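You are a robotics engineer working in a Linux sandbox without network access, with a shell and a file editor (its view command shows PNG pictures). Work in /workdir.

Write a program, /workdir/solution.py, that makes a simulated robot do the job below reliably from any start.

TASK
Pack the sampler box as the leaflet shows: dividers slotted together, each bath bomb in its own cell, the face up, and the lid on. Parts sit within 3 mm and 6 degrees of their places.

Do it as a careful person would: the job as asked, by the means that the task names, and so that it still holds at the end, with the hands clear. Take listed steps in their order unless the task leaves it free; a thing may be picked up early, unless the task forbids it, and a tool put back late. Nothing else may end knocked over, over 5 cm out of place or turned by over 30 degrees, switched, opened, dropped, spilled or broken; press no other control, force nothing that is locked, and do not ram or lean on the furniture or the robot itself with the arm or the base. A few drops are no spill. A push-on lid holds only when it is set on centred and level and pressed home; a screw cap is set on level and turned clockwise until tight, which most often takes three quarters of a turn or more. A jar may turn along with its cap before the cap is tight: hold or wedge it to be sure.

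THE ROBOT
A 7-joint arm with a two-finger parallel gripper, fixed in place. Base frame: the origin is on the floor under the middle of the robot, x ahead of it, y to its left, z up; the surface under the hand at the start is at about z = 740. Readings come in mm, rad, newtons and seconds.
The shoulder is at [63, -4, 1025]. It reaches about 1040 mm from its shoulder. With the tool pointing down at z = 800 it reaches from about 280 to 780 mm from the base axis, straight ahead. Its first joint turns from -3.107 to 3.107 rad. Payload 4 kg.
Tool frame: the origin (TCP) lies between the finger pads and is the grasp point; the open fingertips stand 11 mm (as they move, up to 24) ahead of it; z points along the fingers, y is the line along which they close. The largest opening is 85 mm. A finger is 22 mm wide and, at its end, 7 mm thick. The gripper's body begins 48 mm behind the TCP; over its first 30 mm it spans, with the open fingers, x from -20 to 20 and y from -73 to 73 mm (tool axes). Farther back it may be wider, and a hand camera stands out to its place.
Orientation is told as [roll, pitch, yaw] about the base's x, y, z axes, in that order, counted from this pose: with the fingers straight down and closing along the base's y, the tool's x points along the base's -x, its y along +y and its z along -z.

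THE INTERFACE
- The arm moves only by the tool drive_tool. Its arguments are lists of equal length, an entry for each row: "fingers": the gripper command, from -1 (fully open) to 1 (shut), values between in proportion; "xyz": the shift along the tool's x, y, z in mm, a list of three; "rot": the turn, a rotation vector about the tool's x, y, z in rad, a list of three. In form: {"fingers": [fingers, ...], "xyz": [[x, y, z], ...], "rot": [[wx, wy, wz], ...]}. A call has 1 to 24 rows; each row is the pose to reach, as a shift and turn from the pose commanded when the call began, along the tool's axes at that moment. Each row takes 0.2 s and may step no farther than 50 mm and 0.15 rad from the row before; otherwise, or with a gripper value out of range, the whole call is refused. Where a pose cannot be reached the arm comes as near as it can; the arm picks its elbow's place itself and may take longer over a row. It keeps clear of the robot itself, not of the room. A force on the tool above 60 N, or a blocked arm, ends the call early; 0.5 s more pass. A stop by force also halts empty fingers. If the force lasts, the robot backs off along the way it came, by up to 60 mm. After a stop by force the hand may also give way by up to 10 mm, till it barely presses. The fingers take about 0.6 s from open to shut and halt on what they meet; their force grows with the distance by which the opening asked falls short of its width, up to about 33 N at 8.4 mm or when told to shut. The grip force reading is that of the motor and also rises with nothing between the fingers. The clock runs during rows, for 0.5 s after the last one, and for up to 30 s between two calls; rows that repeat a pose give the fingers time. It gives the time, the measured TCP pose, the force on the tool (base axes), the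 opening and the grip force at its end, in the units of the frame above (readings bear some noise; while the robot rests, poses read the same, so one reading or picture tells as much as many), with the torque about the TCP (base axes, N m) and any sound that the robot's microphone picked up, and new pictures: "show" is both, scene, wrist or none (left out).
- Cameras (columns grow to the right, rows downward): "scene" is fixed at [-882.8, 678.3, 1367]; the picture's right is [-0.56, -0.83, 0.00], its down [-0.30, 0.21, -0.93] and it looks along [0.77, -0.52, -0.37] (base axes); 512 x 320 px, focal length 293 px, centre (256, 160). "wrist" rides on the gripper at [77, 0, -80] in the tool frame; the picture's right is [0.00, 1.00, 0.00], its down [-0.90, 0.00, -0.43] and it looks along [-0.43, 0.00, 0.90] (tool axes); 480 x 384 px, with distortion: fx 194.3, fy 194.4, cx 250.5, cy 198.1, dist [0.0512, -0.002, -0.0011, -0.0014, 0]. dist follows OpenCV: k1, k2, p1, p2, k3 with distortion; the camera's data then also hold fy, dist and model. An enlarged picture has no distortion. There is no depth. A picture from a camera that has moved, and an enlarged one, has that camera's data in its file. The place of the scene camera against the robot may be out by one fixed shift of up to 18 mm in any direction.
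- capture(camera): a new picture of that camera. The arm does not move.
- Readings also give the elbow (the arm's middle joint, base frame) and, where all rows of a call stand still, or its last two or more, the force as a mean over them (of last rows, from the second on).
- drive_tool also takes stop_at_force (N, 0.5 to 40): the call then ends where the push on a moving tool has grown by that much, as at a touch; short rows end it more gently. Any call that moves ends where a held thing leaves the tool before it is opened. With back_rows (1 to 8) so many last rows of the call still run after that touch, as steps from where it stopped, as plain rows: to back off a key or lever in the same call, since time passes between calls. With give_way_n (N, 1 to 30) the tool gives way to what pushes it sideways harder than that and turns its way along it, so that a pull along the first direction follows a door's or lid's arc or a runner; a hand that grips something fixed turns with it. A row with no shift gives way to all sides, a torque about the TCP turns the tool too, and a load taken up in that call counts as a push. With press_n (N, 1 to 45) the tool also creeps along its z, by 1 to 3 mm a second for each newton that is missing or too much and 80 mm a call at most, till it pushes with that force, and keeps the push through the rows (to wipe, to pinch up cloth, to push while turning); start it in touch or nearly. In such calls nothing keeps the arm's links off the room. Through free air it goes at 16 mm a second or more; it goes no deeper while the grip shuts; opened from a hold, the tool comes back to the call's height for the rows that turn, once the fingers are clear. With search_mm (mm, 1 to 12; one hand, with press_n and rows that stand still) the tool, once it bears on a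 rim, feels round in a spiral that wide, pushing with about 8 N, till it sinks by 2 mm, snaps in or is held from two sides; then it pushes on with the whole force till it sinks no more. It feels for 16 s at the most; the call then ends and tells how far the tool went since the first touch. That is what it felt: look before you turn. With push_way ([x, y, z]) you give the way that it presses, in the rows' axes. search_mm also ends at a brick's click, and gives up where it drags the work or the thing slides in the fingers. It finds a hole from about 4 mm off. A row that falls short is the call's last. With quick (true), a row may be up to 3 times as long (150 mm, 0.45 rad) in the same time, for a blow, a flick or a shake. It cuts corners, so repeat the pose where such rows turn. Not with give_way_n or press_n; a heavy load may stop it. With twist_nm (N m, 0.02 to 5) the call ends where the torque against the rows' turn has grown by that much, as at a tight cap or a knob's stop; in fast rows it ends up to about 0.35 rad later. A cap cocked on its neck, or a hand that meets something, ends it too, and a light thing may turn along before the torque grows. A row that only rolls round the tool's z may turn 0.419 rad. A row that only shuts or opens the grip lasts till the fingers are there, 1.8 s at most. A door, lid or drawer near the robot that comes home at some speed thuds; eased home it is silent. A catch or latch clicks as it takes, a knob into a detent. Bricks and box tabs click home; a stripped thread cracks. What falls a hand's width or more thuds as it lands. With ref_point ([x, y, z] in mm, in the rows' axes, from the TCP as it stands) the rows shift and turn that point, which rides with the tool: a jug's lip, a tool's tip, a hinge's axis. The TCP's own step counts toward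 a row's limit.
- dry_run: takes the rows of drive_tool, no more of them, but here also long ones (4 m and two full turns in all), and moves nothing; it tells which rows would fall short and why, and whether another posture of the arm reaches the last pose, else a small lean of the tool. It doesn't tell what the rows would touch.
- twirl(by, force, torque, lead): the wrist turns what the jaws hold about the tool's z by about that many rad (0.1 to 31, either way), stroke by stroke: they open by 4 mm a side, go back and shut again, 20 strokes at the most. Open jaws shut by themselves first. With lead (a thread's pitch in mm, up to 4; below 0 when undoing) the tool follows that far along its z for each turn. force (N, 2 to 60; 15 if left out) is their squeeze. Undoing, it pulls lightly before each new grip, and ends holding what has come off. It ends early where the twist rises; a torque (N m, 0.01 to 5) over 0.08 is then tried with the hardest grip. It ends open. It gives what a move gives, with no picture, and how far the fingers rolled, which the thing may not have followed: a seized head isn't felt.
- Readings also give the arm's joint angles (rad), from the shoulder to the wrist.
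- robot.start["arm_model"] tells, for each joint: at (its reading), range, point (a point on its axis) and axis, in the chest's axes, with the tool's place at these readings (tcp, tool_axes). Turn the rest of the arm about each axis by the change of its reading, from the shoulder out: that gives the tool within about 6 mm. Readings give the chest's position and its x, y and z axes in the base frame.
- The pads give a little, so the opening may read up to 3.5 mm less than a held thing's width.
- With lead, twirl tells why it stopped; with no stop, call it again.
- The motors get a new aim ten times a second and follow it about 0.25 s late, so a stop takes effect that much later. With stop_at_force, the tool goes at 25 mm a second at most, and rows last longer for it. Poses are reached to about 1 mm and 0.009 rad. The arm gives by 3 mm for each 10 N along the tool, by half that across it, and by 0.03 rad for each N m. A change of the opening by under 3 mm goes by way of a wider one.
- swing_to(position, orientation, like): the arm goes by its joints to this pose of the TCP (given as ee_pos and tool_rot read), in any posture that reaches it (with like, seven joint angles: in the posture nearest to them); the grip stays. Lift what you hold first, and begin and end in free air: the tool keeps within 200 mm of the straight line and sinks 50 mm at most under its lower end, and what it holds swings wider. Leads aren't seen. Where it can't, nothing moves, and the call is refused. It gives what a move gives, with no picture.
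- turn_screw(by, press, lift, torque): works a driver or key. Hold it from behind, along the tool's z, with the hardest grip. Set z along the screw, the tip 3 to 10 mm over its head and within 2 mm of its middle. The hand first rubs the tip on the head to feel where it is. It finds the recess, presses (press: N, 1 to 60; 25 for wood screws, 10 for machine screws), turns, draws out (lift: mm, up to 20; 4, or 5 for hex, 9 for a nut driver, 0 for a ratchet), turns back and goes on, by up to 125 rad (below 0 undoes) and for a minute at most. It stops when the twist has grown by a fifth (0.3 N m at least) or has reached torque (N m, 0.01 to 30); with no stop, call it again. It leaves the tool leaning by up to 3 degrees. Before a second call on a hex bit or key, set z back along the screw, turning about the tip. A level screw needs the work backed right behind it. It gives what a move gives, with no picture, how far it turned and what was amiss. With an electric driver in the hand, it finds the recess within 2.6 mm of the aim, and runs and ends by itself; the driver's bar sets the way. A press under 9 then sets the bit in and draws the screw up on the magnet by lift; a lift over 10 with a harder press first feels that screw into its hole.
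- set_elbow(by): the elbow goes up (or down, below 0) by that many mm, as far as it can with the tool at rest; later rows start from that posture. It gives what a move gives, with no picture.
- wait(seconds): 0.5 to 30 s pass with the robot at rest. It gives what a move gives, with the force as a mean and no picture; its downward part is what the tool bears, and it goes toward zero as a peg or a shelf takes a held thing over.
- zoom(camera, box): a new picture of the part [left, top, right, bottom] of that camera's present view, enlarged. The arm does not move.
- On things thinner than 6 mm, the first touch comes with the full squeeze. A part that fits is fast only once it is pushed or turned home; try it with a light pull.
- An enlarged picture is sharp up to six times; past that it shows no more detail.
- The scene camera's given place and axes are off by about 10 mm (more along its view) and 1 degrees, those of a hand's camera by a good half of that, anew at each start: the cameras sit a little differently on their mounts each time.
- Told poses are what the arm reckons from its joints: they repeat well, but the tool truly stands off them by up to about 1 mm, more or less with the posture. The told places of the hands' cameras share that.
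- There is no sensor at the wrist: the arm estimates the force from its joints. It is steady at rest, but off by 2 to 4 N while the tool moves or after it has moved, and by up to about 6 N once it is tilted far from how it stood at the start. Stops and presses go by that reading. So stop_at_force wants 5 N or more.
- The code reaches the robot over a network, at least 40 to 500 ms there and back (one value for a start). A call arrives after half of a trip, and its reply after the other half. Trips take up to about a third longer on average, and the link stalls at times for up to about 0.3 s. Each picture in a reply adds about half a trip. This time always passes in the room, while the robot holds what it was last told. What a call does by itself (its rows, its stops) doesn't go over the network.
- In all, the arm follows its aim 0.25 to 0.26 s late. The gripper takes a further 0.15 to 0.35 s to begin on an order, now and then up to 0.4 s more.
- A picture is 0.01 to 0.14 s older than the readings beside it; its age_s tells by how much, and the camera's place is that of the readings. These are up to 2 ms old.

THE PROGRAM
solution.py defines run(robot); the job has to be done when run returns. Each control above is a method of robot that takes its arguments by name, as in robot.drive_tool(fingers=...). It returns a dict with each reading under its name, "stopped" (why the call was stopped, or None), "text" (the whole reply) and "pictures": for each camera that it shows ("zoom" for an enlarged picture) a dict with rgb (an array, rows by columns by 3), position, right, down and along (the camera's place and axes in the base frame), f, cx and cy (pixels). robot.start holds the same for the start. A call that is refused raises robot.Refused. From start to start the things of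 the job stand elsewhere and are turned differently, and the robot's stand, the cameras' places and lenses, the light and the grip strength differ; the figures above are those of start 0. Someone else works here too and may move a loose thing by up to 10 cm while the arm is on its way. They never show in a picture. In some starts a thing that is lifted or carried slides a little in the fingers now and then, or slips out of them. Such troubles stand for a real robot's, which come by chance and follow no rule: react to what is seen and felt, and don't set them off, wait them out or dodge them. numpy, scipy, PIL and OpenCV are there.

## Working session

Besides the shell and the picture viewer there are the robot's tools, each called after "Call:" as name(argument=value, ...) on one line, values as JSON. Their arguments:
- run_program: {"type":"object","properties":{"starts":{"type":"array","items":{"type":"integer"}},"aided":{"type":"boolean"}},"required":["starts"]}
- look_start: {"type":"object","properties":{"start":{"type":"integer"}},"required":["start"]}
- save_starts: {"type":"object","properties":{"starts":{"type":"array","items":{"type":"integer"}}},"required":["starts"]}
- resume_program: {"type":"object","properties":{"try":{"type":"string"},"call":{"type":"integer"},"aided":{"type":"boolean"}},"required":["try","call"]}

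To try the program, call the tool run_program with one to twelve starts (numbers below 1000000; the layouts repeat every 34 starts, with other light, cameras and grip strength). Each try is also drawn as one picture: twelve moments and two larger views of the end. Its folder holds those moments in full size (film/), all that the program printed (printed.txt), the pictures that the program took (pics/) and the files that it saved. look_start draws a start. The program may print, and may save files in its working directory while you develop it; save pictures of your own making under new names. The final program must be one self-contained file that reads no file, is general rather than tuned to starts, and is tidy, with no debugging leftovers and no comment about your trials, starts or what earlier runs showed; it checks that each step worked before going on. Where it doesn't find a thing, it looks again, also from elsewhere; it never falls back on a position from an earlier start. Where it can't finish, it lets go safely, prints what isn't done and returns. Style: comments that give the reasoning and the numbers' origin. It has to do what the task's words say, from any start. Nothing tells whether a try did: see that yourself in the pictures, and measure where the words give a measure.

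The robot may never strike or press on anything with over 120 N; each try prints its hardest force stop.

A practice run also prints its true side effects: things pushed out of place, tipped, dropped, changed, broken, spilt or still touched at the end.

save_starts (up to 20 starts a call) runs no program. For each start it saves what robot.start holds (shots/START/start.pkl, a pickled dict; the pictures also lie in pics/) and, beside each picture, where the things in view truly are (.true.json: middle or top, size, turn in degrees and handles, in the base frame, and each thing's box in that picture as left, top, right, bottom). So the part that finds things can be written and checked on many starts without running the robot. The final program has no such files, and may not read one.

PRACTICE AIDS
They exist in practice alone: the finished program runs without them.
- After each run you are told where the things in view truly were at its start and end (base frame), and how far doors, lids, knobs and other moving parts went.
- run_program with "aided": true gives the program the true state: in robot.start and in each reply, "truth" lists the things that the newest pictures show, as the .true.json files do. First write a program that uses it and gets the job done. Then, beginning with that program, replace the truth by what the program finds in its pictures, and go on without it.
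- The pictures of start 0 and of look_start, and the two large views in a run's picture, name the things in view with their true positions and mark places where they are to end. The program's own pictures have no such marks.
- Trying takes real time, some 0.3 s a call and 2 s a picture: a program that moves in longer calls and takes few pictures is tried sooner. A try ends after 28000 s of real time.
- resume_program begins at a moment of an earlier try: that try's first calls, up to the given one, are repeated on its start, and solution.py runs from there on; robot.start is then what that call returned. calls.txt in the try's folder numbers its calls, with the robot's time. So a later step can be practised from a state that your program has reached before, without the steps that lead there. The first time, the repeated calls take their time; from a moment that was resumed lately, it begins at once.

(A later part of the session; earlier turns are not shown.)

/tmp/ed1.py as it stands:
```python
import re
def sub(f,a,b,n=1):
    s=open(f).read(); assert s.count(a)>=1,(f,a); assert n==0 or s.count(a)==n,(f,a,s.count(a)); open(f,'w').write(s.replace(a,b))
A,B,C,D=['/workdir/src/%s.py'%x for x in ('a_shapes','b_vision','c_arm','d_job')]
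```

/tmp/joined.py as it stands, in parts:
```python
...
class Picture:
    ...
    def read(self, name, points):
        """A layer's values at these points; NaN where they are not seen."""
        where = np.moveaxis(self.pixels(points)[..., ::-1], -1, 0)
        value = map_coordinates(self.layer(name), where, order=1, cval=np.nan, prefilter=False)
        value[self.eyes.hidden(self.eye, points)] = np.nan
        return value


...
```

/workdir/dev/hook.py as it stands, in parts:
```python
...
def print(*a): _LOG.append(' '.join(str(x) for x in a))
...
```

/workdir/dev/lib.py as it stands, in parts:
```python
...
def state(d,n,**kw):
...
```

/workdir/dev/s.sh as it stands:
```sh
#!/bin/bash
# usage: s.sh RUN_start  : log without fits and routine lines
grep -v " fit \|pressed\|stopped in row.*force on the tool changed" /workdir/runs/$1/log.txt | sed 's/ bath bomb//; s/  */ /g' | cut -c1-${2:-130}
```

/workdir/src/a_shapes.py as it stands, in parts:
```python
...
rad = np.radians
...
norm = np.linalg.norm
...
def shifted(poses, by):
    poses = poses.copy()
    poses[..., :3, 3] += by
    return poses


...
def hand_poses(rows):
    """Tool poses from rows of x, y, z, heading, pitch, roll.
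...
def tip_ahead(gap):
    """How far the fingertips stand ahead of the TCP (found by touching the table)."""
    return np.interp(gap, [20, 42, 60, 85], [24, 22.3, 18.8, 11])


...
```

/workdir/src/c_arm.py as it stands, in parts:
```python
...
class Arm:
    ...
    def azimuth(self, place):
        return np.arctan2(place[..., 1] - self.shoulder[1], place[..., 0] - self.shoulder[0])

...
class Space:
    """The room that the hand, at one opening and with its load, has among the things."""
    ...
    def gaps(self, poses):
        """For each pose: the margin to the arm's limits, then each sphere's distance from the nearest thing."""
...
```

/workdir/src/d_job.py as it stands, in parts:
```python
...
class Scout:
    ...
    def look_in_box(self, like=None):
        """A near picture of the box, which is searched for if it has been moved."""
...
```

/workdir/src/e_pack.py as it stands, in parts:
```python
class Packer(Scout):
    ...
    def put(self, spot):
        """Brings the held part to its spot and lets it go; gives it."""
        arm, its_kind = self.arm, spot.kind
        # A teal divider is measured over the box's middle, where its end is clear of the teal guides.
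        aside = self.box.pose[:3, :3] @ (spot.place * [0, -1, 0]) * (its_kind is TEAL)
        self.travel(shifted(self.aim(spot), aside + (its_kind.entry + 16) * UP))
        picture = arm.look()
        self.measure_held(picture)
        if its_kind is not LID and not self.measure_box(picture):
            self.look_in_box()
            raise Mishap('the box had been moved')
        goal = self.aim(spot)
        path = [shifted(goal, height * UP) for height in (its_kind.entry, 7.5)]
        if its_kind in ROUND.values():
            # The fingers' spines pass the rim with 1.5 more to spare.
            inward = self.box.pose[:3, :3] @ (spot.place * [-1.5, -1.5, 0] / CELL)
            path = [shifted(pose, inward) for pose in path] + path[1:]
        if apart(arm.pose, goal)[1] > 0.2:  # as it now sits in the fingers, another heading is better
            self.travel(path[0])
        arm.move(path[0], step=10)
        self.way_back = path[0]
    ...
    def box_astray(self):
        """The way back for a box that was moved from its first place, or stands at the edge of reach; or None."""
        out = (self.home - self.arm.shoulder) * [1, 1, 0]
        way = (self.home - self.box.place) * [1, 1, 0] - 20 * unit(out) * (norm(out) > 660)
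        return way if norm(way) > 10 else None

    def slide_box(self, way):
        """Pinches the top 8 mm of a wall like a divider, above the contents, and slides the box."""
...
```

```bash
cd /workdir && python3 - <<'EOF'
exec(open('/tmp/ed1.py').read()); E='/workdir/src/e_pack.py'
sub(E,"""            self.look_in_box()
            self.slide_box(self.box_astray())
""","""            self.look_in_box()
            if self.box_astray() is not None:
                self.slide_box(self.box_astray())
""")
EOF
dev/mk.sh; sed -n 345,372p src/a_shapes.py; sed -n 262,282p src/e_pack.py
```

```text
1840 solution.py

    def solids(self):
        return [(self.pose @ pose, half, rounding) for pose, half, rounding in self.kind.solids]


# The leaflet's steps in their order: the parts of each, posed in the box.
STEPS = [
    [Thing(TEAL, upright((0, side * CELL / 2, FLOOR))) for side in (1, -1)],
    [Thing(GOLD, upright((side * CELL / 2, 0, FLOOR), np.pi / 2)) for side in (1, -1)],
    *[[Thing(ROUND[DOTS[x, y]], upright((x * CELL, y * CELL, FLOOR))) if x or y
       else Thing(FACE, upright((0, 0, FLOOR), FACE_YAW)) for x in (-1, 0, 1)] for y in (1, 0, -1)],
    [Thing(LID, upright((0, 0, LID_SEAT)))]]


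# ---------------------------------------------------------------- the hand's shape

CAMERA = np.array([77.0, 0.0, -80.0])  # in the tool frame, from the robot's description


def tip_ahead(gap):
    """How far the fingertips stand ahead of the TCP (found by touching the table)."""
    return np.interp(gap, [20, 42, 60, 85], [24, 22.3, 18.8, 11])


def finger_edges(gap):
    """Points (tool frame) on the fingers' outer edges.

    Measured by pushing a wall with them: each is a pad, 22 x 7, backed from 6 above its
            self.look_in_box()
            raise Mishap('the box had been moved')
        goal = self.aim(spot)
        path = [shifted(goal, height * UP) for height in (its_kind.entry, 7.5)]
        if its_kind in ROUND.values():
            # The fingers' spines pass the rim with 1.5 more to spare.
            inward = self.box.pose[:3, :3] @ (spot.place * [-1.5, -1.5, 0] / CELL)
            path = [shifted(pose, inward) for pose in path] + path[1:]
        if apart(arm.pose, goal)[1] > 0.2:  # as it now sits in the fingers, another heading is better
            self.travel(path[0])
        arm.move(path[0], step=10)
        self.way_back = path[0]
        # What rests on something is pushed 3 further, which the arm's give turns into 10 N at most.
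        arm.move(*path[1:], shifted(goal, (-3 if its_kind.drops is None else 0) * UP), step=3, touch=TOUCH)
        if arm.pose[2, 3] - goal[2, 3] > 4:
            raise Mishap('it does not go in')
        if its_kind is LID and not arm.move(shifted(goal, -14 * UP), step=1.5, touch=1.5 * TOUCH):
            raise Mishap('the box was not felt under it')
        # Open wide enough to drop a ball, the fingers may jam in its cell and would lift the box.
        openings = (arm.gap + 4, arm.gap + 0.8) if its_kind in ROUND.values() else (its_kind.release,)
        return self.let_go(self.box.pose @ spot.pose, *openings)
```

Call:
run_program(starts=[17,19,23,27,29,30,31,32,33], aided=true)

```text
start 17: the program ran to its end; ended at 549 s after 314 calls; force stops 0; side effects: none; picture: runs/037_start17/film.png
truly, at the start (base frame, mm): sampler box middle [598.0, 407.0, 763.0], turned -52.0 degrees; card divider middle [678.0, 117.0, 758.0], turned -47.0 degrees; card divider middle [702.0, 140.0, 758.0], turned -47.0 degrees; card divider middle [726.0, 163.0, 758.0], turned -47.0 degrees; card divider middle [750.0, 185.0, 758.0], turned -47.0 degrees; mini bath bomb middle [421.0, 367.0, 758.0], turned -99.0 degrees; mini bath bomb middle [325.0, 492.0, 762.0], turned -98.0 degrees; mini bath bomb middle [450.0, 466.0, 758.0], turned 41.0 degrees; mini bath bomb middle [271.0, 773.0, 758.0], turned -59.0 degrees; mini face bath bomb middle [368.0, 407.0, 751.0], turned -55.0 degrees; mini bath bomb middle [500.0, 822.0, 758.0], turned 74.0 degrees; mini bath bomb middle [549.0, 242.0, 758.0], turned -34.0 degrees; mini bath bomb middle [380.0, 599.0, 762.0], turned -39.0 degrees; mini bath bomb middle [198.0, 737.0, 758.0], turned 121.0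 degrees; sampler lid middle [839.0, 270.0, 765.0], turned -47.0 degrees
truly, at the end (base frame, mm): sampler box middle [583.0, 396.0, 763.0], turned -52.0 degrees; card divider middle [561.0, 380.0, 758.0], turned -52.0 degrees; card divider middle [605.0, 414.0, 758.0], turned 128.0 degrees; card divider middle [566.0, 419.0, 758.0], turned 37.0 degrees; card divider middle [600.0, 374.0, 758.0], turned 38.0 degrees; mini bath bomb middle [450.0, 466.0, 758.0], turned 41.0 degrees; mini bath bomb middle [530.0, 911.0, 758.0], turned 75.0 degrees; mini bath bomb middle [380.0, 599.0, 762.0], turned -39.0 degrees; mini bath bomb middle [198.0, 737.0, 758.0], turned 121.0 degrees; sampler lid middle [839.0, 270.0, 765.0], turned -47.0 degrees; red hose plug middle [432.0, 942.0, 785.0], turned -45.0 degrees; blue hose plug middle [394.0, 980.0, 785.0], turned -45.0 degrees; bath bomb pan middle [367.0, 629.0, 745.0], turned -45.0 degrees; blue air hose middle [297.0, 941.0, 755.0]; red air hose middle [276.0, 913.0, 751.0]; blue hose plug middle [337.0, 1037.0, 785.0], turned -45.0 degrees
nudges 1 detours 0 rolls 0 final 0.46 0.49 0.42 0.28 0.11 0.48 0.19 0.77 0.23 0.20
purple bath bomb: the hand finds no room for it
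purple bath bomb: the hand finds no room for it
purple bath bomb: the hand finds no room for it
purple bath bomb: the hand finds no room for it
Not done: purple bath bomb, green bath bomb, blue bath bomb, pink bath bomb, lid
calls 314 pictures 108 clock 549.0 cpu 65

start 19: the program ran to its end; ended at 755 s after 347 calls; force stops 0; side effects: none; picture: runs/037_start19/film.png
truly, at the start (base frame, mm): sampler box middle [410.0, 259.0, 763.0], turned -50.0 degrees; card divider middle [616.0, 6.0, 758.0], turned -42.0 degrees; card divider middle [638.0, 31.0, 758.0], turned -42.0 degrees; card divider middle [660.0, 56.0, 758.0], turned -42.0 degrees; card divider middle [682.0, 80.0, 758.0], turned -42.0 degrees; mini bath bomb middle [351.0, 432.0, 762.0], turned -45.0 degrees; mini bath bomb middle [283.0, 325.0, 762.0], turned 132.0 degrees; mini bath bomb middle [113.0, 570.0, 758.0], turned -55.0 degrees; mini bath bomb middle [194.0, 349.0, 758.0], turned -89.0 degrees; mini bath bomb middle [387.0, 559.0, 762.0], turned -152.0 degrees; mini bath bomb middle [475.0, 448.0, 758.0], turned -118.0 degrees; mini bath bomb middle [558.0, 379.0, 761.0], turned 97.0 degrees; mini bath bomb middle [283.0, 410.0, 762.0], turned 40.0 degrees; sampler lid middle [764.0, 172.0, 765.0], turned -42.0 degrees; divider pan middle [714.0, 116.0, 747.0], turned -42.0 degrees
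truly, at the end (base frame, mm): sampler box middle [408.0, 258.0, 763.0], turned -50.0 degrees; sampler lid middle [408.0, 258.0, 789.0], turned -50.0 degrees; bath bomb pan middle [296.0, 487.0, 745.0], turned -45.0 degrees; sampler leaflet middle [698.0, 466.0, 873.0], turned 47.0 degrees; divider pan middle [714.0, 117.0, 747.0], turned -42.0 degrees
nudges 3 detours 0 rolls 0 final 0.30 0.45 0.28 0.17 0.37 0.21 0.35 0.22 0.33 0.00
The box is packed.
calls 347 pictures 116 clock 754.1 cpu 59

start 23: the program ran to its end; ended at 758 s after 395 calls; force stops 0; side effects: none; picture: runs/037_start23/film.png
truly, at the start (base frame, mm): sampler box middle [544.0, 262.0, 763.0], turned -137.0 degrees; card divider middle [569.0, -53.0, 758.0], turned -49.0 degrees; card divider middle [593.0, -31.0, 758.0], turned -49.0 degrees; card divider middle [618.0, -9.0, 758.0], turned -49.0 degrees; card divider middle [643.0, 13.0, 758.0], turned -49.0 degrees; mini bath bomb middle [428.0, 127.0, 758.0], turned -162.0 degrees; mini bath bomb middle [253.0, 457.0, 762.0], turned -107.0 degrees; mini bath bomb middle [323.0, 514.0, 762.0], turned 35.0 degrees; mini bath bomb middle [479.0, 406.0, 758.0], turned 78.0 degrees; mini face bath bomb middle [207.0, 381.0, 755.0], turned -151.0 degrees; mini bath bomb middle [109.0, 554.0, 758.0], turned -22.0 degrees; mini bath bomb middle [460.0, 489.0, 758.0], turned 51.0 degrees; mini bath bomb middle [378.0, 459.0, 762.0], turned -125.0 degrees; mini bath bomb middle [425.0, 587.0, 758.0], turned 165.0 degrees; sampler lid middle [735.0, 94.0, 765.0], turned -49.0 degrees; divider pan middle [679.0, 44.0, 747.0], turned -49.0 degrees
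truly, at the end (base frame, mm): sampler box middle [500.0, 245.0, 763.0], turned -133.0 degrees; sampler lid middle [502.0, 245.0, 789.0], turned -43.0 degrees; bath bomb pan middle [261.0, 452.0, 745.0], turned -45.0 degrees; sampler leaflet middle [705.0, 452.0, 873.0], turned -44.0 degrees; divider pan middle [680.0, 45.0, 747.0], turned -49.0 degrees
nudges 5 detours 0 rolls 0 final 0.05 0.19 0.56 0.29 0.11 0.45 0.27 0.20 0.26 0.00
getting the bearings: the box is not where it was seen
The box is packed.
calls 395 pictures 134 clock 757.9 cpu 53

start 27: the program ran to its end; ended at 662 s after 340 calls; force stops 0; side effects: none; picture: runs/037_start27/film.png
truly, at the start (base frame, mm): sampler box middle [643.0, 242.0, 763.0], turned 134.0 degrees; card divider middle [677.0, -91.0, 758.0], turned -46.0 degrees; card divider middle [700.0, -68.0, 758.0], turned -46.0 degrees; card divider middle [724.0, -45.0, 758.0], turned -46.0 degrees; card divider middle [747.0, -22.0, 758.0], turned -46.0 degrees; mini bath bomb middle [330.0, 187.0, 758.0], turned 40.0 degrees; mini bath bomb middle [385.0, 578.0, 762.0], turned -63.0 degrees; mini bath bomb middle [257.0, 397.0, 762.0], turned -98.0 degrees; mini face bath bomb middle [166.0, 473.0, 751.0], turned -159.0 degrees; mini bath bomb middle [500.0, 558.0, 758.0], turned 24.0 degrees; mini bath bomb middle [464.0, 109.0, 758.0], turned 23.0 degrees; mini bath bomb middle [361.0, 404.0, 762.0], turned 82.0 degrees; mini bath bomb middle [422.0, 187.0, 758.0], turned 93.0 degrees; sampler lid middle [835.0, 64.0, 765.0], turned -46.0 degrees; bath bomb pan middle [367.0, 416.0, 745.0], turned -45.0 degrees; red air hose middle [276.0, 701.0, 751.0]
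truly, at the end (base frame, mm): sampler box middle [644.0, 248.0, 763.0], turned 133.0 degrees; sampler lid middle [645.0, 248.0, 789.0], turned -47.0 degrees; sampler leaflet middle [812.0, 402.0, 873.0], turned -44.0 degrees; bath bomb pan middle [367.0, 416.0, 745.0], turned -45.0 degrees; divider pan middle [784.0, 14.0, 747.0], turned -46.0 degrees
nudges 2 detours 0 rolls 0 final 0.35 0.36 0.15 0.57 0.25 0.14 0.54 0.02 0.55 0.00
The box is packed.
calls 340 pictures 113 clock 661.0 cpu 40

start 29: the program ran to its end; ended at 672 s after 340 calls; force stops 0; side effects: none; picture: runs/037_start29/film.png
truly, at the start (base frame, mm): sampler box middle [604.0, 309.0, 763.0], turned 121.0 degrees; card divider middle [663.0, 5.0, 758.0], turned -45.0 degrees; card divider middle [686.0, 28.0, 758.0], turned -45.0 degrees; card divider middle [709.0, 52.0, 758.0], turned -45.0 degrees; card divider middle [733.0, 75.0, 758.0], turned -45.0 degrees; mini bath bomb middle [521.0, 178.0, 758.0], turned -60.0 degrees; mini bath bomb middle [197.0, 590.0, 758.0], turned -4.0 degrees; mini bath bomb middle [486.0, 468.0, 762.0], turned 87.0 degrees; mini bath bomb middle [265.0, 467.0, 762.0], turned 54.0 degrees; mini face bath bomb middle [142.0, 512.0, 751.0], turned -144.0 degrees; mini bath bomb middle [362.0, 397.0, 762.0], turned -120.0 degrees; mini bath bomb middle [338.0, 503.0, 762.0], turned -120.0 degrees; mini bath bomb middle [429.0, 253.0, 758.0], turned 96.0 degrees; sampler lid middle [820.0, 162.0, 765.0], turned -45.0 degrees; bath bomb pan middle [366.0, 470.0, 745.0], turned -43.0 degrees
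truly, at the end (base frame, mm): sampler box middle [601.0, 306.0, 763.0], turned 122.0 degrees; sampler lid middle [602.0, 306.0, 789.0], turned -58.0 degrees; bath bomb pan middle [366.0, 470.0, 745.0], turned -43.0 degrees; sampler leaflet middle [793.0, 517.0, 873.0], turned -42.0 degrees; divider pan middle [765.0, 107.0, 747.0], turned -45.0 degrees
nudges 1 detours 0 rolls 0 final 0.43 0.42 0.32 0.20 0.28 0.60 0.10 0.06 0.47 0.00
blue bath bomb: it does not lie as it was seen
The box is packed.
calls 340 pictures 117 clock 671.5 cpu 44

start 30: the program ran to its end; ended at 597 s after 355 calls; force stops 0; side effects: none; picture: runs/037_start30/film.png
truly, at the start (base frame, mm): sampler box middle [647.0, 289.0, 763.0], turned -134.0 degrees; card divider middle [709.0, -50.0, 758.0], turned -44.0 degrees; card divider middle [732.0, -26.0, 758.0], turned -44.0 degrees; card divider middle [755.0, -3.0, 758.0], turned -44.0 degrees; card divider middle [778.0, 21.0, 758.0], turned -44.0 degrees; mini bath bomb middle [395.0, 437.0, 762.0], turned 103.0 degrees; mini bath bomb middle [227.0, 567.0, 758.0], turned 71.0 degrees; mini bath bomb middle [532.0, 445.0, 762.0], turned -166.0 degrees; mini bath bomb middle [406.0, 208.0, 758.0], turned -36.0 degrees; mini face bath bomb middle [474.0, 403.0, 755.0], turned -83.0 degrees; mini bath bomb middle [176.0, 504.0, 758.0], turned 22.0 degrees; mini bath bomb middle [411.0, 344.0, 762.0], turned 126.0 degrees; mini bath bomb middle [486.0, 258.0, 758.0], turned 17.0 degrees; mini bath bomb middle [480.0, 540.0, 762.0], turned 133.0 degrees; sampler lid middle [864.0, 109.0, 765.0], turned -44.0 degrees; divider pan middle [812.0, 55.0, 747.0], turned -44.0 degrees
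truly, at the end (base frame, mm): sampler box middle [656.0, 222.0, 763.0], turned -130.0 degrees; sampler lid middle [657.0, 222.0, 789.0], turned -40.0 degrees; sampler leaflet middle [739.0, 488.0, 873.0], turned -44.0 degrees; divider pan middle [812.0, 55.0, 747.0], turned -44.0 degrees; bath bomb pan middle [402.0, 452.0, 745.0], turned -45.0 degrees
nudges 2 detours 0 rolls 0 final 0.09 0.71 0.27 0.29 0.24 0.52 0.04 0.34 0.20 0.00
getting the bearings: the box is not where it was seen
The box is packed.
calls 355 pictures 125 clock 596.6 cpu 44

start 31: the program ran to its end; ended at 725 s after 389 calls; force stops 0; side effects: none; picture: runs/037_start31/film.png
truly, at the start (base frame, mm): sampler box middle [605.0, 202.0, 763.0], turned 31.0 degrees; card divider middle [663.0, -145.0, 758.0], turned -44.0 degrees; card divider middle [686.0, -122.0, 758.0], turned -44.0 degrees; card divider middle [709.0, -98.0, 758.0], turned -44.0 degrees; card divider middle [731.0, -74.0, 758.0], turned -44.0 degrees; mini bath bomb middle [477.0, 80.0, 758.0], turned 102.0 degrees; mini bath bomb middle [244.0, 512.0, 758.0], turned -76.0 degrees; mini bath bomb middle [270.0, 202.0, 758.0], turned -28.0 degrees; mini bath bomb middle [379.0, 82.0, 758.0], turned -146.0 degrees; mini face bath bomb middle [412.0, 435.0, 755.0], turned 47.0 degrees; mini bath bomb middle [508.0, 509.0, 758.0], turned -140.0 degrees; mini bath bomb middle [337.0, 247.0, 762.0], turned -41.0 degrees; mini bath bomb middle [299.0, 366.0, 762.0], turned -77.0 degrees; sampler lid middle [816.0, 15.0, 765.0], turned -44.0 degrees; bath bomb pan middle [367.0, 346.0, 745.0], turned -45.0 degrees
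truly, at the end (base frame, mm): sampler box middle [612.0, 200.0, 763.0], turned 31.0 degrees; sampler lid middle [614.0, 199.0, 789.0], turned -59.0 degrees; bath bomb pan middle [367.0, 346.0, 745.0], turned -45.0 degrees; sampler leaflet middle [825.0, 336.0, 873.0], turned -44.0 degrees; divider pan middle [769.0, -35.0, 747.0], turned -44.0 degrees
nudges 2 detours 0 rolls 0 final 0.38 0.29 0.44 0.60 0.36 0.17 0.28 0.26 0.22 0.00
gold divider: it slipped out of the fingers
gold divider: it slipped out of the fingers
green bath bomb: it was not found
The box is packed.
calls 389 pictures 134 clock 724.2 cpu 71

start 32: the program ran to its end; ended at 737 s after 404 calls; force stops 0; side effects: none; picture: runs/037_start32/film.png
truly, at the start (base frame, mm): sampler box middle [620.0, 310.0, 763.0], turned -40.0 degrees; card divider middle [684.0, -26.0, 758.0], turned -45.0 degrees; card divider middle [708.0, -3.0, 758.0], turned -45.0 degrees; card divider middle [731.0, 21.0, 758.0], turned -45.0 degrees; card divider middle [754.0, 44.0, 758.0], turned -45.0 degrees; mini bath bomb middle [396.0, 247.0, 758.0], turned -25.0 degrees; mini bath bomb middle [373.0, 376.0, 762.0], turned 146.0 degrees; mini bath bomb middle [447.0, 333.0, 758.0], turned 169.0 degrees; mini bath bomb middle [520.0, 176.0, 758.0], turned -60.0 degrees; mini face bath bomb middle [216.0, 559.0, 751.0], turned -152.0 degrees; mini bath bomb middle [536.0, 421.0, 758.0], turned -25.0 degrees; mini bath bomb middle [332.0, 524.0, 762.0], turned 76.0 degrees; mini bath bomb middle [575.0, 654.0, 758.0], turned 145.0 degrees; mini bath bomb middle [412.0, 441.0, 762.0], turned -68.0 degrees; sampler lid middle [841.0, 131.0, 765.0], turned -45.0 degrees; bath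 bomb pan middle [367.0, 487.0, 745.0], turned -45.0 degrees
truly, at the end (base frame, mm): sampler box middle [624.0, 312.0, 763.0], turned -41.0 degrees; sampler lid middle [625.0, 313.0, 789.0], turned -41.0 degrees; bath bomb pan middle [367.0, 487.0, 745.0], turned -45.0 degrees; sampler leaflet middle [817.0, 490.0, 873.0], turned -43.0 degrees; divider pan middle [790.0, 80.0, 747.0], turned -45.0 degrees
nudges 7 detours 0 rolls 0 final 0.23 0.39 0.47 0.40 0.45 0.23 0.52 0.27 0.34 0.00
pink bath bomb: it slid in the fingers
pink bath bomb: it slid in the fingers
The box is packed.
calls 404 pictures 134 clock 736.6 cpu 54

start 33: the program ran to its end; ended at 628 s after 375 calls; force stops 0; side effects: none; picture: runs/037_start33/film.png
truly, at the start (base frame, mm): sampler box middle [649.0, 308.0, 763.0], turned 131.0 degrees; card divider middle [733.0, 5.0, 758.0], turned -45.0 degrees; card divider middle [757.0, 28.0, 758.0], turned -45.0 degrees; card divider middle [780.0, 52.0, 758.0], turned -45.0 degrees; card divider middle [803.0, 75.0, 758.0], turned -45.0 degrees; mini bath bomb middle [432.0, 376.0, 762.0], turned -22.0 degrees; mini bath bomb middle [487.0, 510.0, 762.0], turned -122.0 degrees; mini bath bomb middle [526.0, 678.0, 758.0], turned -23.0 degrees; mini bath bomb middle [554.0, 199.0, 758.0], turned -58.0 degrees; mini face bath bomb middle [339.0, 611.0, 751.0], turned -151.0 degrees; mini bath bomb middle [549.0, 613.0, 758.0], turned -131.0 degrees; mini bath bomb middle [274.0, 555.0, 758.0], turned -141.0 degrees; mini bath bomb middle [377.0, 466.0, 762.0], turned 0.0 degrees; mini bath bomb middle [494.0, 268.0, 758.0], turned -125.0 degrees; sampler lid middle [890.0, 162.0, 765.0], turned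 -45.0 degrees
truly, at the end (base frame, mm): sampler box middle [645.0, 309.0, 763.0], turned 131.0 degrees; sampler lid middle [646.0, 309.0, 789.0], turned -49.0 degrees; bath bomb pan middle [440.0, 470.0, 745.0], turned -46.0 degrees; sampler leaflet middle [815.0, 547.0, 873.0], turned -45.0 degrees; divider pan middle [837.0, 109.0, 747.0], turned -45.0 degrees
nudges 6 detours 0 rolls 0 final 0.30 0.14 0.43 0.29 0.61 0.28 0.50 0.15 0.55 0.00
face bath bomb: it does not lie as it was seen
The box is packed.
calls 375 pictures 129 clock 627.9 cpu 51
```

```bash
cd /workdir && dev/s.sh 037_start17 200 | cut -c1-260; echo; grep -n "purple" runs/037_start17/log.txt | cut -c1-200 | head -40
```

```text
bearings t=54 mount [ 2.2 6.4 -5.4] box (598.1 407.7 739.6|127.8 t0.0) leaflet (736.1 681.8 739.7|-41.3 t0.0) [('lid', 0.92, 838, 269), ('face', 0.69, 367, 407), ('pink', 0.89, 199, 737), ('pink', 0.8
 [38] picked teal divider (678 118 818 h-47 p0 r0) gap 2.9 q3 0.09
 [42] let go (1 29 41 h-180 p0 r0) part (0.4 28.3 3.5|0.1 t0.1) gap 2.9
 off teal divider [0 0] [ 0.2 1.4 -0.3] yaw 0.4 E0.46 err [ 0.3 0.4 -0.4] yaw -52.0 tilt 0
[50] t=96 PACKED teal divider
 [57] picked teal divider (702 140 818 h-47 p0 r-0) gap 2.9 q3 0.09
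 [63] let go (-1 -29 42 h-0 p-0 r-1) part (-0.9 -29.1 3.5|179.9 t0.3) gap 2.9
 off teal divider [0 0] [-0.1 -1.5 0.2] yaw 0.1 E0.49 err [-0.4 1. -0.4] yaw 128.0 tilt 0
[71] t=133 PACKED teal divider
 [80] picked gold divider (726 163 818 h-47 p-0 r0) gap 2.9 q3 0.27
 [84] let go (28 -0 42 h-90 p0 r-0) part (28.3 -0.4 3.7|90.1 t0.2) gap 2.9
 off gold divider [0 0] [-0.2 -1.2 -0.6] yaw -0.5 E0.42 err [-0. 0.2 -0.4] yaw 37.0 tilt 0
[92] t=172 PACKED gold divider
 [99] picked gold divider (748 188 818 h-47 p5 r-0) gap 2.9 q3 0.34
 [103] let go (-28 3 42 h-90 p5 r-0) part (-28.1 -0.6 3.9|89.8 t0.1) gap 2.9
 off gold divider [0 0] [-0.2 0.8 0.5] yaw -0.5 E0.28 err [-0.7 0.3 -0.4] yaw 37.0 tilt 0
[111] t=204 PACKED gold divider
 [119] picked pink (423 369 798 h38 p-5 r-0) gap 34.8 q3 0.02
 [123] let go (-56 56 50 h-45 p-5 r-0) part (-56.8 56.9 6.7|45.2 t0.1) gap 34.8
 off pink [-1 1] [-0.2 0.3 -0. ] yaw 0.0 E0.11 err [-0.3 0.7 -0.4] yaw -53.0 tilt 0
[130] t=234 PACKED pink
 [138] picked green (551 243 798 h22 p-5 r-0) gap 36.5 q3 0.10
 [142] let go (57 55 58 h-45 p-5 r0) part (55.9 56.0 14.6|59.8 t0.1) gap 36.5
 box moved [4.3 3. ] -0.1
 off green [1 1] [-1.4 -0.1 -0. ] yaw 0.0 E0.48 err [-0.9 1.8 -0.4] yaw 27.0 tilt 0
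[149] t=263 PACKED green
 [157] picked blue (324 492 802 h68 p0 r0) gap 35.5 q3 -0.06
 [161] let go (0 57 51 h-90 p-0 r0) part (0.5 57.1 8.2|-29.9 t0.1) gap 35.5
 off blue [0 1] [0.6 0. 0.1] yaw 0.0 E0.19 err [ 0.4 -0.3 -0.4] yaw -127.0 tilt 0
[168] t=292 PACKED blue
 [178] picked face (368 407 782 h-26 p-0 r-0) gap 41.6 q3 0.28
 [182] let go (-1 -0 55 h-31 p-0 r-0) part (-0.5 -0.4 28.4|59.1 t0.2) gap 41.6
 off face [0 0] [ 0.4 -0.3 -0.2] yaw -4.6 E0.77 err [ 0.5 0.4 -0.9] yaw 64.0 tilt 0
 [192] nudged (-0 -0 69 h-43 p0 r-0) gap 25.6
 off face [0 0] [ 0.6 0.2 -0.1] yaw 1.4 E0.23 err [ 0.6 0.6 -0.9] yaw 70.0 tilt 0
[195] t=340 PACKED face
 [203] picked purple (268 768 797 h67 p15 r0) gap 35.5 q3 -0.08
 [208] let go (-50 -0 52 h-180 p15 r0) part (-56.8 -0.1 8.6|-119.8 t0.1) gap 35.5
 off purple [-1 0] [ 0.6 -0.1 0. ] yaw 0.0 E0.20 err [-0.2 -0.4 -0.4] yaw -180.0 tilt 0
[215] t=373 PACKED purple
purple: it does not lie as it was seen
purple: the hand finds no room for it
 box moved [-3.4 14.3] 0.2
purple: the hand finds no room for it
purple: the hand finds no room for it
purple: the hand finds no room for it
purple: the hand finds no room for it
purple: the hand finds no room for it
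purple: the hand finds no room for it
Not done: purple, green bath bomb, blue bath bomb, pink bath bomb, lid
calls 314 pictures 108 clock 549.0 cpu 65

109:    [197] examine fit purple bath bomb (270.4 773.8 739.7|0.0 t0.0) moved [ 2.3 -5.1 -1.9] share 0.94 err [-0.6  0.8 -0.3] yaw -59.0 tilt 0
111:    [200] pick fit purple bath bomb (270.4 773.7 739.8|127.6 t0.0) moved [-0.   0.1  0. ] share 0.92 err [-0.6  0.7 -0.2] yaw -59.0 tilt 0
112:  [203] picked  purple bath bomb (268 768 797 h67 p15 r0) gap 35.5 q3 -0.08
113:    [206] measure_held fit purple bath bomb (627.6 364.7 809.7|7.9 t0.2) moved [-0.4  0.5 -0.2] share 0.82 err [-0.4  0.8 -0.3] yaw -179.0 tilt 1
117:    [214] locate fit purple bath bomb (626.5 364.1 743.6|127.6 t0.0) moved [ 0.6 -0.1  0. ] share 0.95 err [-0.5  0.1 -0.4] yaw -180.0 tilt 0
119:  off purple bath bomb [-1  0] [ 0.6 -0.1  0. ] yaw 0.0 E0.20 err [-0.2 -0.4 -0.4] yaw -180.0 tilt 0
120:[215] t=373 PACKED purple bath bomb
121:    [217] examine fit purple bath bomb (499.3 822.6 739.9|0.0 t0.0) moved [ 3.2 -4.3 -1.7] share 1.00 err [-0.7  0.6 -0.1] yaw 74.0 tilt 0
123:    [220] pick fit purple bath bomb (499.3 822.6 739.8|127.6 t0.0) moved [ 0.  -0.  -0.1] share 0.00 err [-14.7 -41.4  -0.2] yaw 73.0 tilt 0
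124:purple bath bomb: it does not lie as it was seen
125:    [227] examine fit purple bath bomb (529.5 912.6 739.8|-0.0 t0.0) moved [ 6.2 -0.  -1.9] share 0.98 err [-0.5  1.6 -0.2] yaw 75.0 tilt 0
127:    [231] find_roll fit purple bath bomb (529.4 912.6 739.9|127.6 t0.0) moved [0.1 0.  0.2] share 0.98 err [-0.6  1.6 -0.1] yaw 75.0 tilt 0
128:    [231] find_roll fit purple bath bomb (529.1 911.7 740.6|127.6 t0.0) moved [-0.4  0.9  0.9] share 0.84 err [-0.9  0.7  0.6] yaw 75.0 tilt 0
129:    [231] find_roll fit purple bath bomb (529.2 912.2 740.2|127.6 t0.0) moved [-0.1  0.5  0.5] share 0.88 err [-0.8  1.2  0.2] yaw 75.0 tilt 0
130:purple bath bomb: the hand finds no room for it
134:    [245] examine fit purple bath bomb (529.6 912.5 739.9|-0.0 t0.0) moved [ 6.1 -0.2 -1.7] share 0.98 err [-0.4  1.5 -0.1] yaw 75.0 tilt 0
136:    [249] find_roll fit purple bath bomb (529.1 912.3 740.1|127.8 t0.0) moved [0.2 0.4 0.2] share 1.00 err [-0.9  1.3  0.1] yaw 75.0 tilt 0
137:    [249] find_roll fit purple bath bomb (528.8 911.5 740.7|127.8 t0.0) moved [-0.3  1.2  0.8] share 0.89 err [-1.2  0.5  0.7] yaw 75.0 tilt 0
138:    [249] find_roll fit purple bath bomb (528.9 911.9 740.4|127.8 t0.0) moved [-0.   0.9  0.5] share 0.90 err [-1.1  0.9  0.4] yaw 75.0 tilt 0
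139:purple bath bomb: the hand finds no room for it
142:    [267] examine fit purple bath bomb (529.5 912.2 739.9|-0.0 t0.0) moved [ 0.4  1.3 -1.7] share 0.98 err [-0.5  1.2 -0.1] yaw 75.0 tilt 0
144:    [271] find_roll fit purple bath bomb (529.4 912.3 740.1|127.8 t0.0) moved [0.1 0.  0.2] share 0.98 err [-0.6  1.3  0.1] yaw 75.0 tilt 0
145:    [271] find_roll fit purple bath bomb (529.0 911.6 740.7|127.8 t0.0) moved [-0.2  0.8  0.8] share 0.91 err [-1.   0.6  0.7] yaw 75.0 tilt 0
146:    [271] find_roll fit purple bath bomb (529.1 911.7 740.6|127.8 t0.0) moved [-0.1  0.6  0.7] share 0.91 err [-0.9  0.7  0.6] yaw 75.0 tilt 0
147:purple bath bomb: the hand finds no room for it
148:    [275] examine fit purple bath bomb (529.5 912.3 739.8|0.0 t0.0) moved [ 6.1 -0.  -1.8] share 0.98 err [-0.5  1.3 -0.2] yaw 75.0 tilt 0
150:    [279] find_roll fit purple bath bomb (529.4 912.3 739.9|127.8 t0.0) moved [0.  0.  0.2] share 0.98 err [-0.6  1.3 -0.1] yaw 75.0 tilt 0
151:    [279] find_roll fit purple bath bomb (529.3 912.0 740.2|127.8 t0.0) moved [-0.1  0.4  0.5] share 0.89 err [-0.7  1.   0.2] yaw 75.0 tilt 0
152:    [279] find_roll fit purple bath bomb (529.1 911.8 740.4|127.8 t0.0) moved [-0.2  0.6  0.6] share 0.91 err [-0.9  0.8  0.4] yaw 75.0 tilt 0
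153:purple bath bomb: the hand finds no room for it
154:    [283] examine fit purple bath bomb (529.3 912.3 739.7|-0.0 t0.0) moved [ 5.9  3.1 -2. ] share 0.98 err [-0.7  1.3 -0.3] yaw 75.0 tilt 0
156:    [287] find_roll fit purple bath bomb (529.3 912.4 739.9|127.8 t0.0) moved [0.  0.  0.2] share 0.98 err [-0.7  1.4 -0.1] yaw 75.0 tilt 0
157:    [287] find_roll fit purple bath bomb (529.1 912.0 740.5|127.8 t0.0) moved [-0.1  0.4  0.8] share 0.84 err [-0.9  1.   0.5] yaw 75.0 tilt 0
158:    [287] find_roll fit purple bath bomb (528.9 912.1 740.4|127.8 t0.0) moved [0.1 0.5 0.7] share 0.88 err [-1.1  1.1  0.4] yaw 75.0 tilt 0
159:purple bath bomb: the hand finds no room for it
162:    [304] examine fit purple bath bomb (529.3 912.5 739.8|-0.0 t0.0) moved [ 3.2  1.6 -1.8] share 0.98 err [-0.7  1.5 -0.2] yaw 75.0 tilt 0
164:    [307] find_roll fit purple bath bomb (529.5 913.0 738.6|127.8 t0.0) moved [ 0.3 -0.5 -1.2] share 1.00 err [-0.5  2.  -1.4] yaw 75.0 tilt 0
165:    [307] find_roll fit purple bath bomb (528.3 909.8 742.9|127.8 t0.0) moved [-1.5  2.4  3.2] share 0.70 err [-1.7 -1.2  2.9] yaw 75.0 tilt 0
166:    [307] find_roll fit purple bath bomb (528.9 911.2 740.8|127.8 t0.0) moved [-0.8  1.1  1.1] share 0.74 err [-1.1  0.2  0.8] yaw 75.0 tilt 0
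167:purple bath bomb: the hand finds no room for it
```

```bash
cd /workdir && dev/s.sh 037_start31 200 | cut -c1-220 | head -90
```

```text
bearings t=66 mount [ 3.3 0.3 -15.9] box (606.6 202.5 739.9|30.4 t0.0) leaflet (830.0 337.6 739.8|-44.0 t0.0) [('lid', 0.92, 817, 17), ('face', 0.75, 412, 434), ('face', 0.45, 208, 893), ('pink', 0.92
 [37] picked teal divider (664 -145 818 h-44 p0 r-0) gap 2.7 q3 0.31
 [41] let go (0 27 42 h0 p0 r-0) part (0.1 27.9 3.7|179.8 t0.2) gap 2.7
 box moved [ 0.6 -1.5] 0.1
 off teal divider [0 0] [0.2 0.3 0.2] yaw -0.3 E0.13 err [ 1.1 0. -0.1] yaw 31.0 tilt 0
[49] t=112 PACKED teal divider
 [56] picked teal divider (688 -120 818 h-44 p-0 r0) gap 2.7 q3 0.29
 [60] let go (0 -29 42 h0 p-0 r0) part (0.5 -28.2 3.4|-179.8 t0.1) gap 2.7
 off teal divider [0 0] [ 0.1 -1.1 -0.5] yaw 0.4 E0.37 err [ 0. 0. -0.1] yaw 31.0 tilt 0
[68] t=149 PACKED teal divider
 [76] picked gold divider (712 -96 818 h-44 p-0 r0) gap 2.7 q3 0.18
 [80] let go (28 -1 42 h-90 p-0 r-0) part (29.3 -0.4 3.9|89.9 t0.1) gap 2.7
 off gold divider [0 0] [-0.2 -1.4 1. ] yaw -0.5 E0.46 err [ 0.1 0.5 -0.1] yaw -60.0 tilt 0
[88] t=186 PACKED gold divider
gold divider: it slipped out of the fingers
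 [96] stopped in row 1: the held thing left the tool; the commande [735.2, -70.6, 816.6] [-0.1, -1.5, 0.3] 0.0
gold divider: it slipped out of the fingers
 [117] picked gold divider (736 -70 818 h-44 p-0 r-0) gap 2.7 q3 0.22
 [121] let go (-28 1 43 h-90 p-0 r-0) part (-27.5 0.2 3.8|89.9 t0.1) gap 2.7
 off gold divider [0 0] [ 0. -0.4 0.2] yaw -0.3 E0.12 err [ 0. 0.3 -0.1] yaw -59.0 tilt 0
[130] t=263 PACKED gold divider
 [139] picked green (172 466 798 h75 p5 r0) gap 34.8 q3 -0.22
 [143] let go (54 55 50 h45 p5 r0) part (56.6 56.9 6.6|-0.0 t0.2) gap 34.8
 off green [1 1] [-0.7 0.5 0. ] yaw 0.0 E0.30 err [ 2.4 0.5 -0.1] yaw -90.0 tilt 0
[151] t=302 PACKED green
 [159] picked blue (245 513 799 h75 p-0 r-0) gap 34.8 q3 -0.09
 [164] let go (-1 57 52 h-90 p-0 r-1) part (-0.5 57.1 7.4|-134.9 t0.4) gap 34.3
 off blue [0 1] [0.5 0.6 0. ] yaw 0.0 E0.26 err [ 0.8 -0.2 -0.1] yaw 149.0 tilt 0
[172] t=338 PACKED blue
 [180] picked pink (301 368 801 h61 p-5 r-0) gap 35.1 q3 -0.27
 [185] let go (-55 57 58 h45 p-5 r-0) part (-56.6 55.2 14.6|15.2 t0.4) gap 35.1
 off pink [-1 1] [ 1.3 -2. -0. ] yaw 0.0 E0.78 err [-1. 1.9 -0.1] yaw -61.0 tilt 0
 [198] nudged (-57 57 84 h30 p-0 r0) gap 20.8
 off pink [-1 1] [-1.1 0.1 -0. ] yaw 0.0 E0.37 err [ 1.9 0.7 -0.1] yaw -61.0 tilt 0
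[202] t=392 PACKED pink
 [209] picked face (412 436 785 h30 p0 r-0) gap 41.6 q3 0.11
 [214] let go (-0 -1 55 h-76 p1 r0) part (0.5 -0.2 28.4|58.6 t0.3) gap 41.3
 off face [0 0] [ 0.2 -1.5 -0.1] yaw -7.6 E1.26 err [-0.5 0.2 -0.6] yaw -36.0 tilt 0
 [227] nudged (-0 1 69 h62 p-0 r0) gap 25.1
 off face [0 0] [-0.1 0.2 -0.1] yaw -3.6 E0.59 err [ 1.5 0.8 -0.6] yaw -32.0 tilt 0
[231] t=443 PACKED face
 [239] picked purple (380 82 798 h16 p-0 r0) gap 35.1 q3 0.15
 [243] let go (-58 1 51 h0 p-0 r0) part (-57.1 0.6 7.3|15.3 t0.1) gap 35.1
 off purple [-1 0] [-0. 0.7 0. ] yaw 0.0 E0.24 err [ 1.7 0.4 -0.1] yaw -131.0 tilt 0
[250] t=475 PACKED purple
 [258] picked purple (509 512 798 h91 p-5 r-0) gap 35.9 q3 -0.08
 [263] let go (59 -0 51 h-0 p-5 r0) part (57.0 -0.1 7.4|-60.3 t0.0) gap 35.6
 off purple [1 0] [ 0.8 -0.5 0. ] yaw 0.0 E0.32 err [ 0.3 0.1 -0.1] yaw 161.0 tilt 0
[270] t=510 PACKED purple
 [278] picked pink (476 80 798 h16 p5 r-0) gap 35.6 q3 0.08
 [282] let go (55 -57 57 h45 p5 r-1) part (56.9 -56.4 14.3|60.1 t0.4) gap 35.6
 box moved [ 4.1 -4.8] -0.0
 off pink [ 1 -1] [ 0.9 -0. -0. ] yaw 0.0 E0.30 err [ 0.7 0.1 -0.1] yaw 162.0 tilt 0
[289] t=542 PACKED pink
 [297] picked blue (338 248 802 h46 p-0 r0) gap 35.1 q3 0.00
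 [302] let go (-1 -57 51 h-90 p-0 r0) part (-0.2 -57.2 8.0|-104.9 t0.1) gap 35.1
 off blue [ 0 -1] [ 1. -0.2 0. ] yaw 0.0 E0.33 err [-0.5 -0.1 -0.1] yaw -145.0 tilt 0
[310] t=578 PACKED blue
green: it was not found
 [350] picked green (273 204 799 h46 p-5 r0) gap 34.3 q3 -0.21
 [354] let go (-55 -55 51 h45 p-5 r-0) part (-56.4 -56.4 7.1|30.2 t0.1) gap 34.3
 off green [-1 -1] [-0.4 -0.5 0. ] yaw 0.0 E0.22 err [ 0.4 1.4 -0.1] yaw 1.0 tilt 0
[362] t=690 PACKED green
 off green [1 1] [-0.9 0.6 0. ] yaw -0.0 E0.38 err [ 2.2 0.5 -0.1] yaw -90.0 tilt 0
 off blue [0 1] [0.3 0.8 0. ] yaw 0.0 E0.29 err [ 1.4 -0.3 -0.1] yaw 149.0 tilt 0
 off pink [-1 1] [-1.3 0.3 -0. ] yaw -0.0 E0.44 err [ 1.7 0.9 -0.1] yaw -61.0 tilt 0
 off face [0 0] [-0.2 0.4 -0.1] yaw -3.6 E0.60 err [ 1.2 -0.1 -0.6] yaw -33.0 tilt 0
 off purple [-1 0] [-0.3 1. 0. ] yaw 0.0 E0.36 err [ 1.5 0.1 -0.1] yaw -131.0 tilt 0
 off purple [1 0] [ 0.5 -0.2 0.1] yaw -0.0 E0.17 err [ 1. -0.3 -0.1] yaw 161.0 tilt 0
 off pink [ 1 -1] [ 0.8 0.1 -0. ] yaw -0.0 E0.28 err [-0.2 -0. -0.1] yaw 162.0 tilt 0
 off blue [ 0 -1] [0.8 0.2 0. ] yaw -0.0 E0.26 err [ 0.1 -0.9 -0.1] yaw -145.0 tilt 0
 off green [-1 -1] [-0.4 -0.5 0. ] yaw -0.0 E0.22 err [ 0.3 1.3 -0.1] yaw 1.0 tilt 0
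 [373] contents True
 [380] picked lid (816 18 817 h1 p9 r-0) gap 40.5 q3 0.07
 [385] let go (-2 1 76 h-45 p9 r-0) part (1.3 0.0 27.4|-0.1 t0.4) gap 40.5
 off lid [0 0] [ 1.3 -1. -1.4] yaw -0.0 E0.00 err [-0.8 0.9 0.4] yaw -59.0 tilt 0
[389] t=724 PACKED lid
The box is packed.
calls 389 pictures 134 clock 724.2 cpu 71
```

View /workdir/runs/037_start17/film.png

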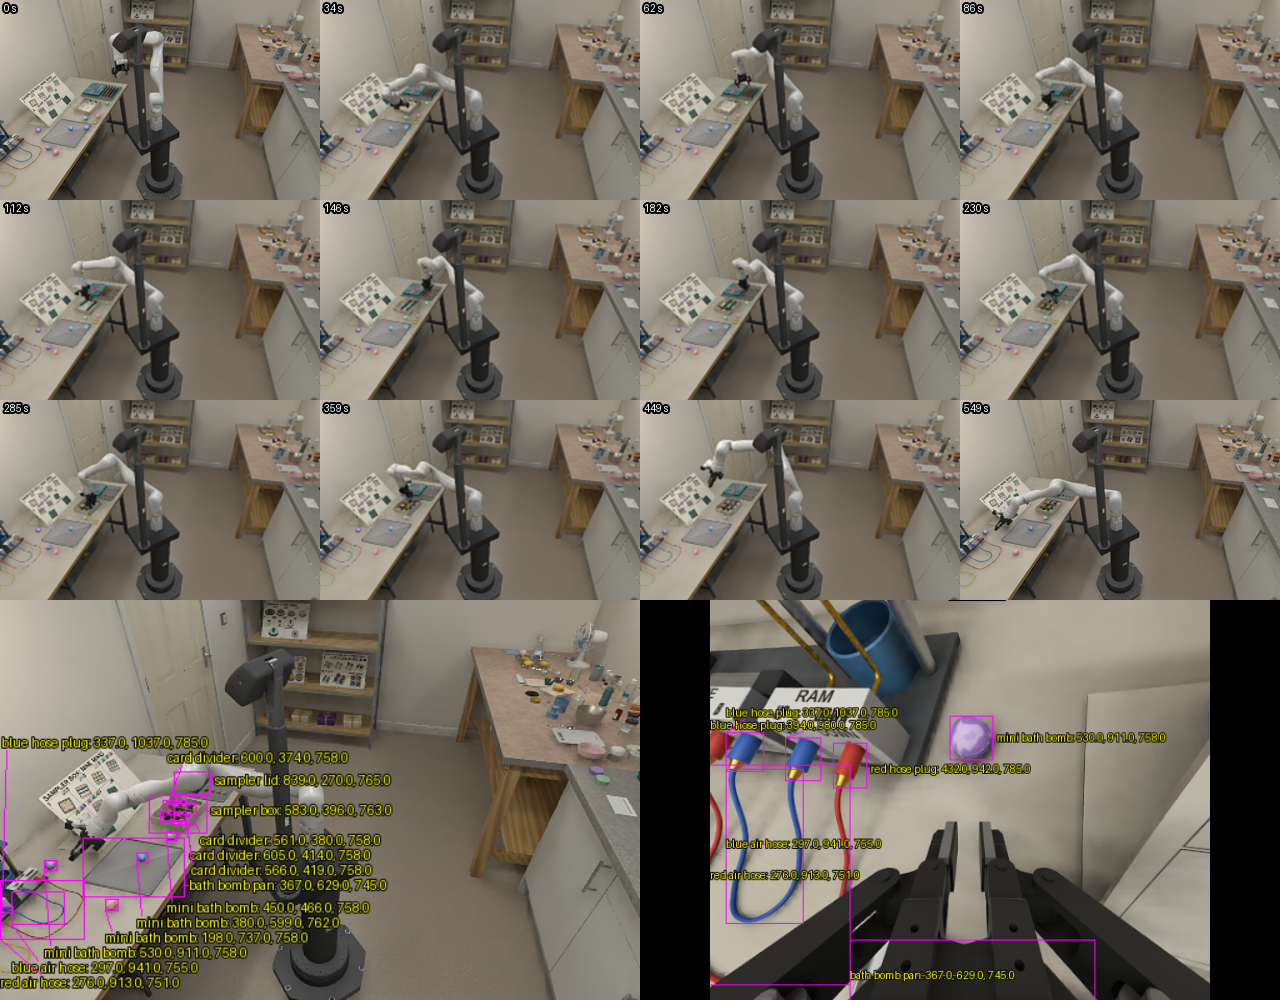

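```bash
cd /workdir && cat dev/lib.py | head -60 && python3 - <<'EOF'
exec(open('/workdir/dev/lib.py').read())
p=state('037_start17',215)
a=p.arm
print(a.shoulder,a.upper,a.fore,a.hand)
b=np.array([529.5,912,757.])
print(norm((b-a.shoulder)[:2]),norm(b-a.shoulder))
az=a.azimuth(b)
for pitch in range(44,80,4):
    h=hand_poses([0,0,0,az,rad(pitch),0]); h=shifted(h,b-(3.5+tip_ahead(35))*h[:,:3,2])
    sp=Space(a,740,[],48)
    g=sp.gaps(h)[0]
    print(pitch,g[0].round(1),g[1:].min().round(1),g[1:].argmin(), sp.balls[min(g[1:].argmin(),len(sp.balls)-1)])
EOF
```

```text
import sys,pickle,glob,os,time
src=''.join(open(f).read() for f in sorted(glob.glob('/workdir/src/[a-e]_*.py')))
exec(compile(src,'/tmp/joined.py','exec')); open('/tmp/joined.py','w').write(src)
def told_hand(last):
    T=frame(last['ee_pos']); T[:3,:3]=Rotation.from_euler('xyz',last['tool_rot']).as_matrix()*[-1,1,-1]; return T
_s=pickle.load(open('/workdir/shots/5/start.pkl','rb')); SEAT=inv(told_hand(_s))@camera_pose(_s['pictures']['wrist'])
def oldpic(eyes,d,n,gap=85):
    v=pickle.load(open(f'/workdir/runs/{d}/{n}.pkl','rb')); p=Picture(eyes,v['pic'],camera_pose(v['pic'])@inv(SEAT),gap); p.truth=v['last'].get('truth',[]); return p
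def draw(p,things=(),scale=2,mask=True,edges=True,pts=None):
    im=p.data['rgb'][:,:,::-1].copy()
    if mask: im[p.fingers()]=(im[p.fingers()]*.7+[60,0,0]).astype(np.uint8)
    im=cv2.resize(im,None,fx=scale,fy=scale,interpolation=cv2.INTER_CUBIC)
    def dot(P,c):
        for q in (p.pixels(P)+.5)*scale-.5: cv2.circle(im,tuple(int(round(v*16)) for v in q),16,c,-1,cv2.LINE_AA,4)
    for k,pose in things:
        for e in k.edges: dot(apply(pose,e[1]),(0,0,255))
        if k.hull is not None: dot(outline(p,apply(pose,k.hull))[0],(0,0,255))
        if k is LEAFLET:
            for T,h,r in k.solids: dot(apply(pose@T,grid([-1,-.5,0,.5,1],[-1,1],[-1,1])*h),(255,0,0))
    if pts is not None: dot(pts,(0,255,0))
    return im
def sheet(ims,cols,name='m'):
    h=max(i.shape[0] for i in ims); w=max(i.shape[1] for i in ims)
    ims=[cv2.copyMakeBorder(i,0,h-i.shape[0],0,w-i.shape[1],0) for i in ims]
    while len(ims)%cols: ims.append(np.zeros_like(ims[0]))
    cv2.imwrite(f'/workdir/pics/{name}.png',np.vstack([np.hstack(ims[i:i+cols]) for i in range(0,len(ims),cols)]))
def show(pose): return '(%.1f %.1f %.1f | %.1f tilt %.1f)'%(*pose[:3,3],np.degrees(yaw_of(pose)),np.degrees(tilt_of(pose)))
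def loadlog(d):
    L=pickle.load(open(f'/workdir/runs/{d}/log.pkl','rb'))
    for l in [l for l in L if l[0]!='start']:
        for p in (l[2].get('pictures') or {}).values(): p['rgb']=cv2.imdecode(p['rgb'],1)
    return L
def logpic(L,n,eyes):
    last=[l[2] for l in L[:n+1] if 'ee_pos' in l[2]][-1]; r=L[n][2]
    p=Picture(eyes,list(r['pictures'].values())[-1],told_pose(last),last['finger_gap']); p.truth=r.get('truth',[]); return p
import io
def state(d,n,**kw):
    class R: pass
    K=[BOX,EMPTY_BOX,LEAFLET,TEAL,GOLD,FACE,LID,*ROUND.values(),*sum(STEPS,[])]
    class U(pickle.Unpickler):
        def persistent_load(s,i): return None if i<0 else K[i]
        def find_class(s,m,n): return globals()[n] if n in ('Packer','Arm','Eyes','Thing','Picture') else super().find_class(m,n)
    S=pickle.load(open(f'/workdir/runs/{d}/states.pkl','rb')); k=max(i for i in S if i<=n)
    return U(io.BytesIO(S[k])).load()
[ 6.0100e+01 -1.0000e-01  1.0248e+03] 420.8583015695425 314.4910491572058 309.5000807754335
1025.798601090877 1060.179046199273
44 -64.6 14.6 0 [-7.5        27.5        17.63333333  3.5       ]
48 -49.1 13.8 0 [-7.5        27.5        17.63333333  3.5       ]
52 -35.2 13.0 0 [-7.5        27.5        17.63333333  3.5       ]
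56 -23.3 12.2 0 [-7.5        27.5        17.63333333  3.5       ]
60 -13.4 11.4 0 [-7.5        27.5        17.63333333  3.5       ]
64 -6.7 8.3 30 [ -50.    0. -118.   27.]
68 -44.3 -2.3 30 [ -50.    0. -118.   27.]
72 -28.6 -12.9 30 [ -50.    0. -118.   27.]
76 -9.7 -23.6 30 [ -50.    0. -118.   27.]
```

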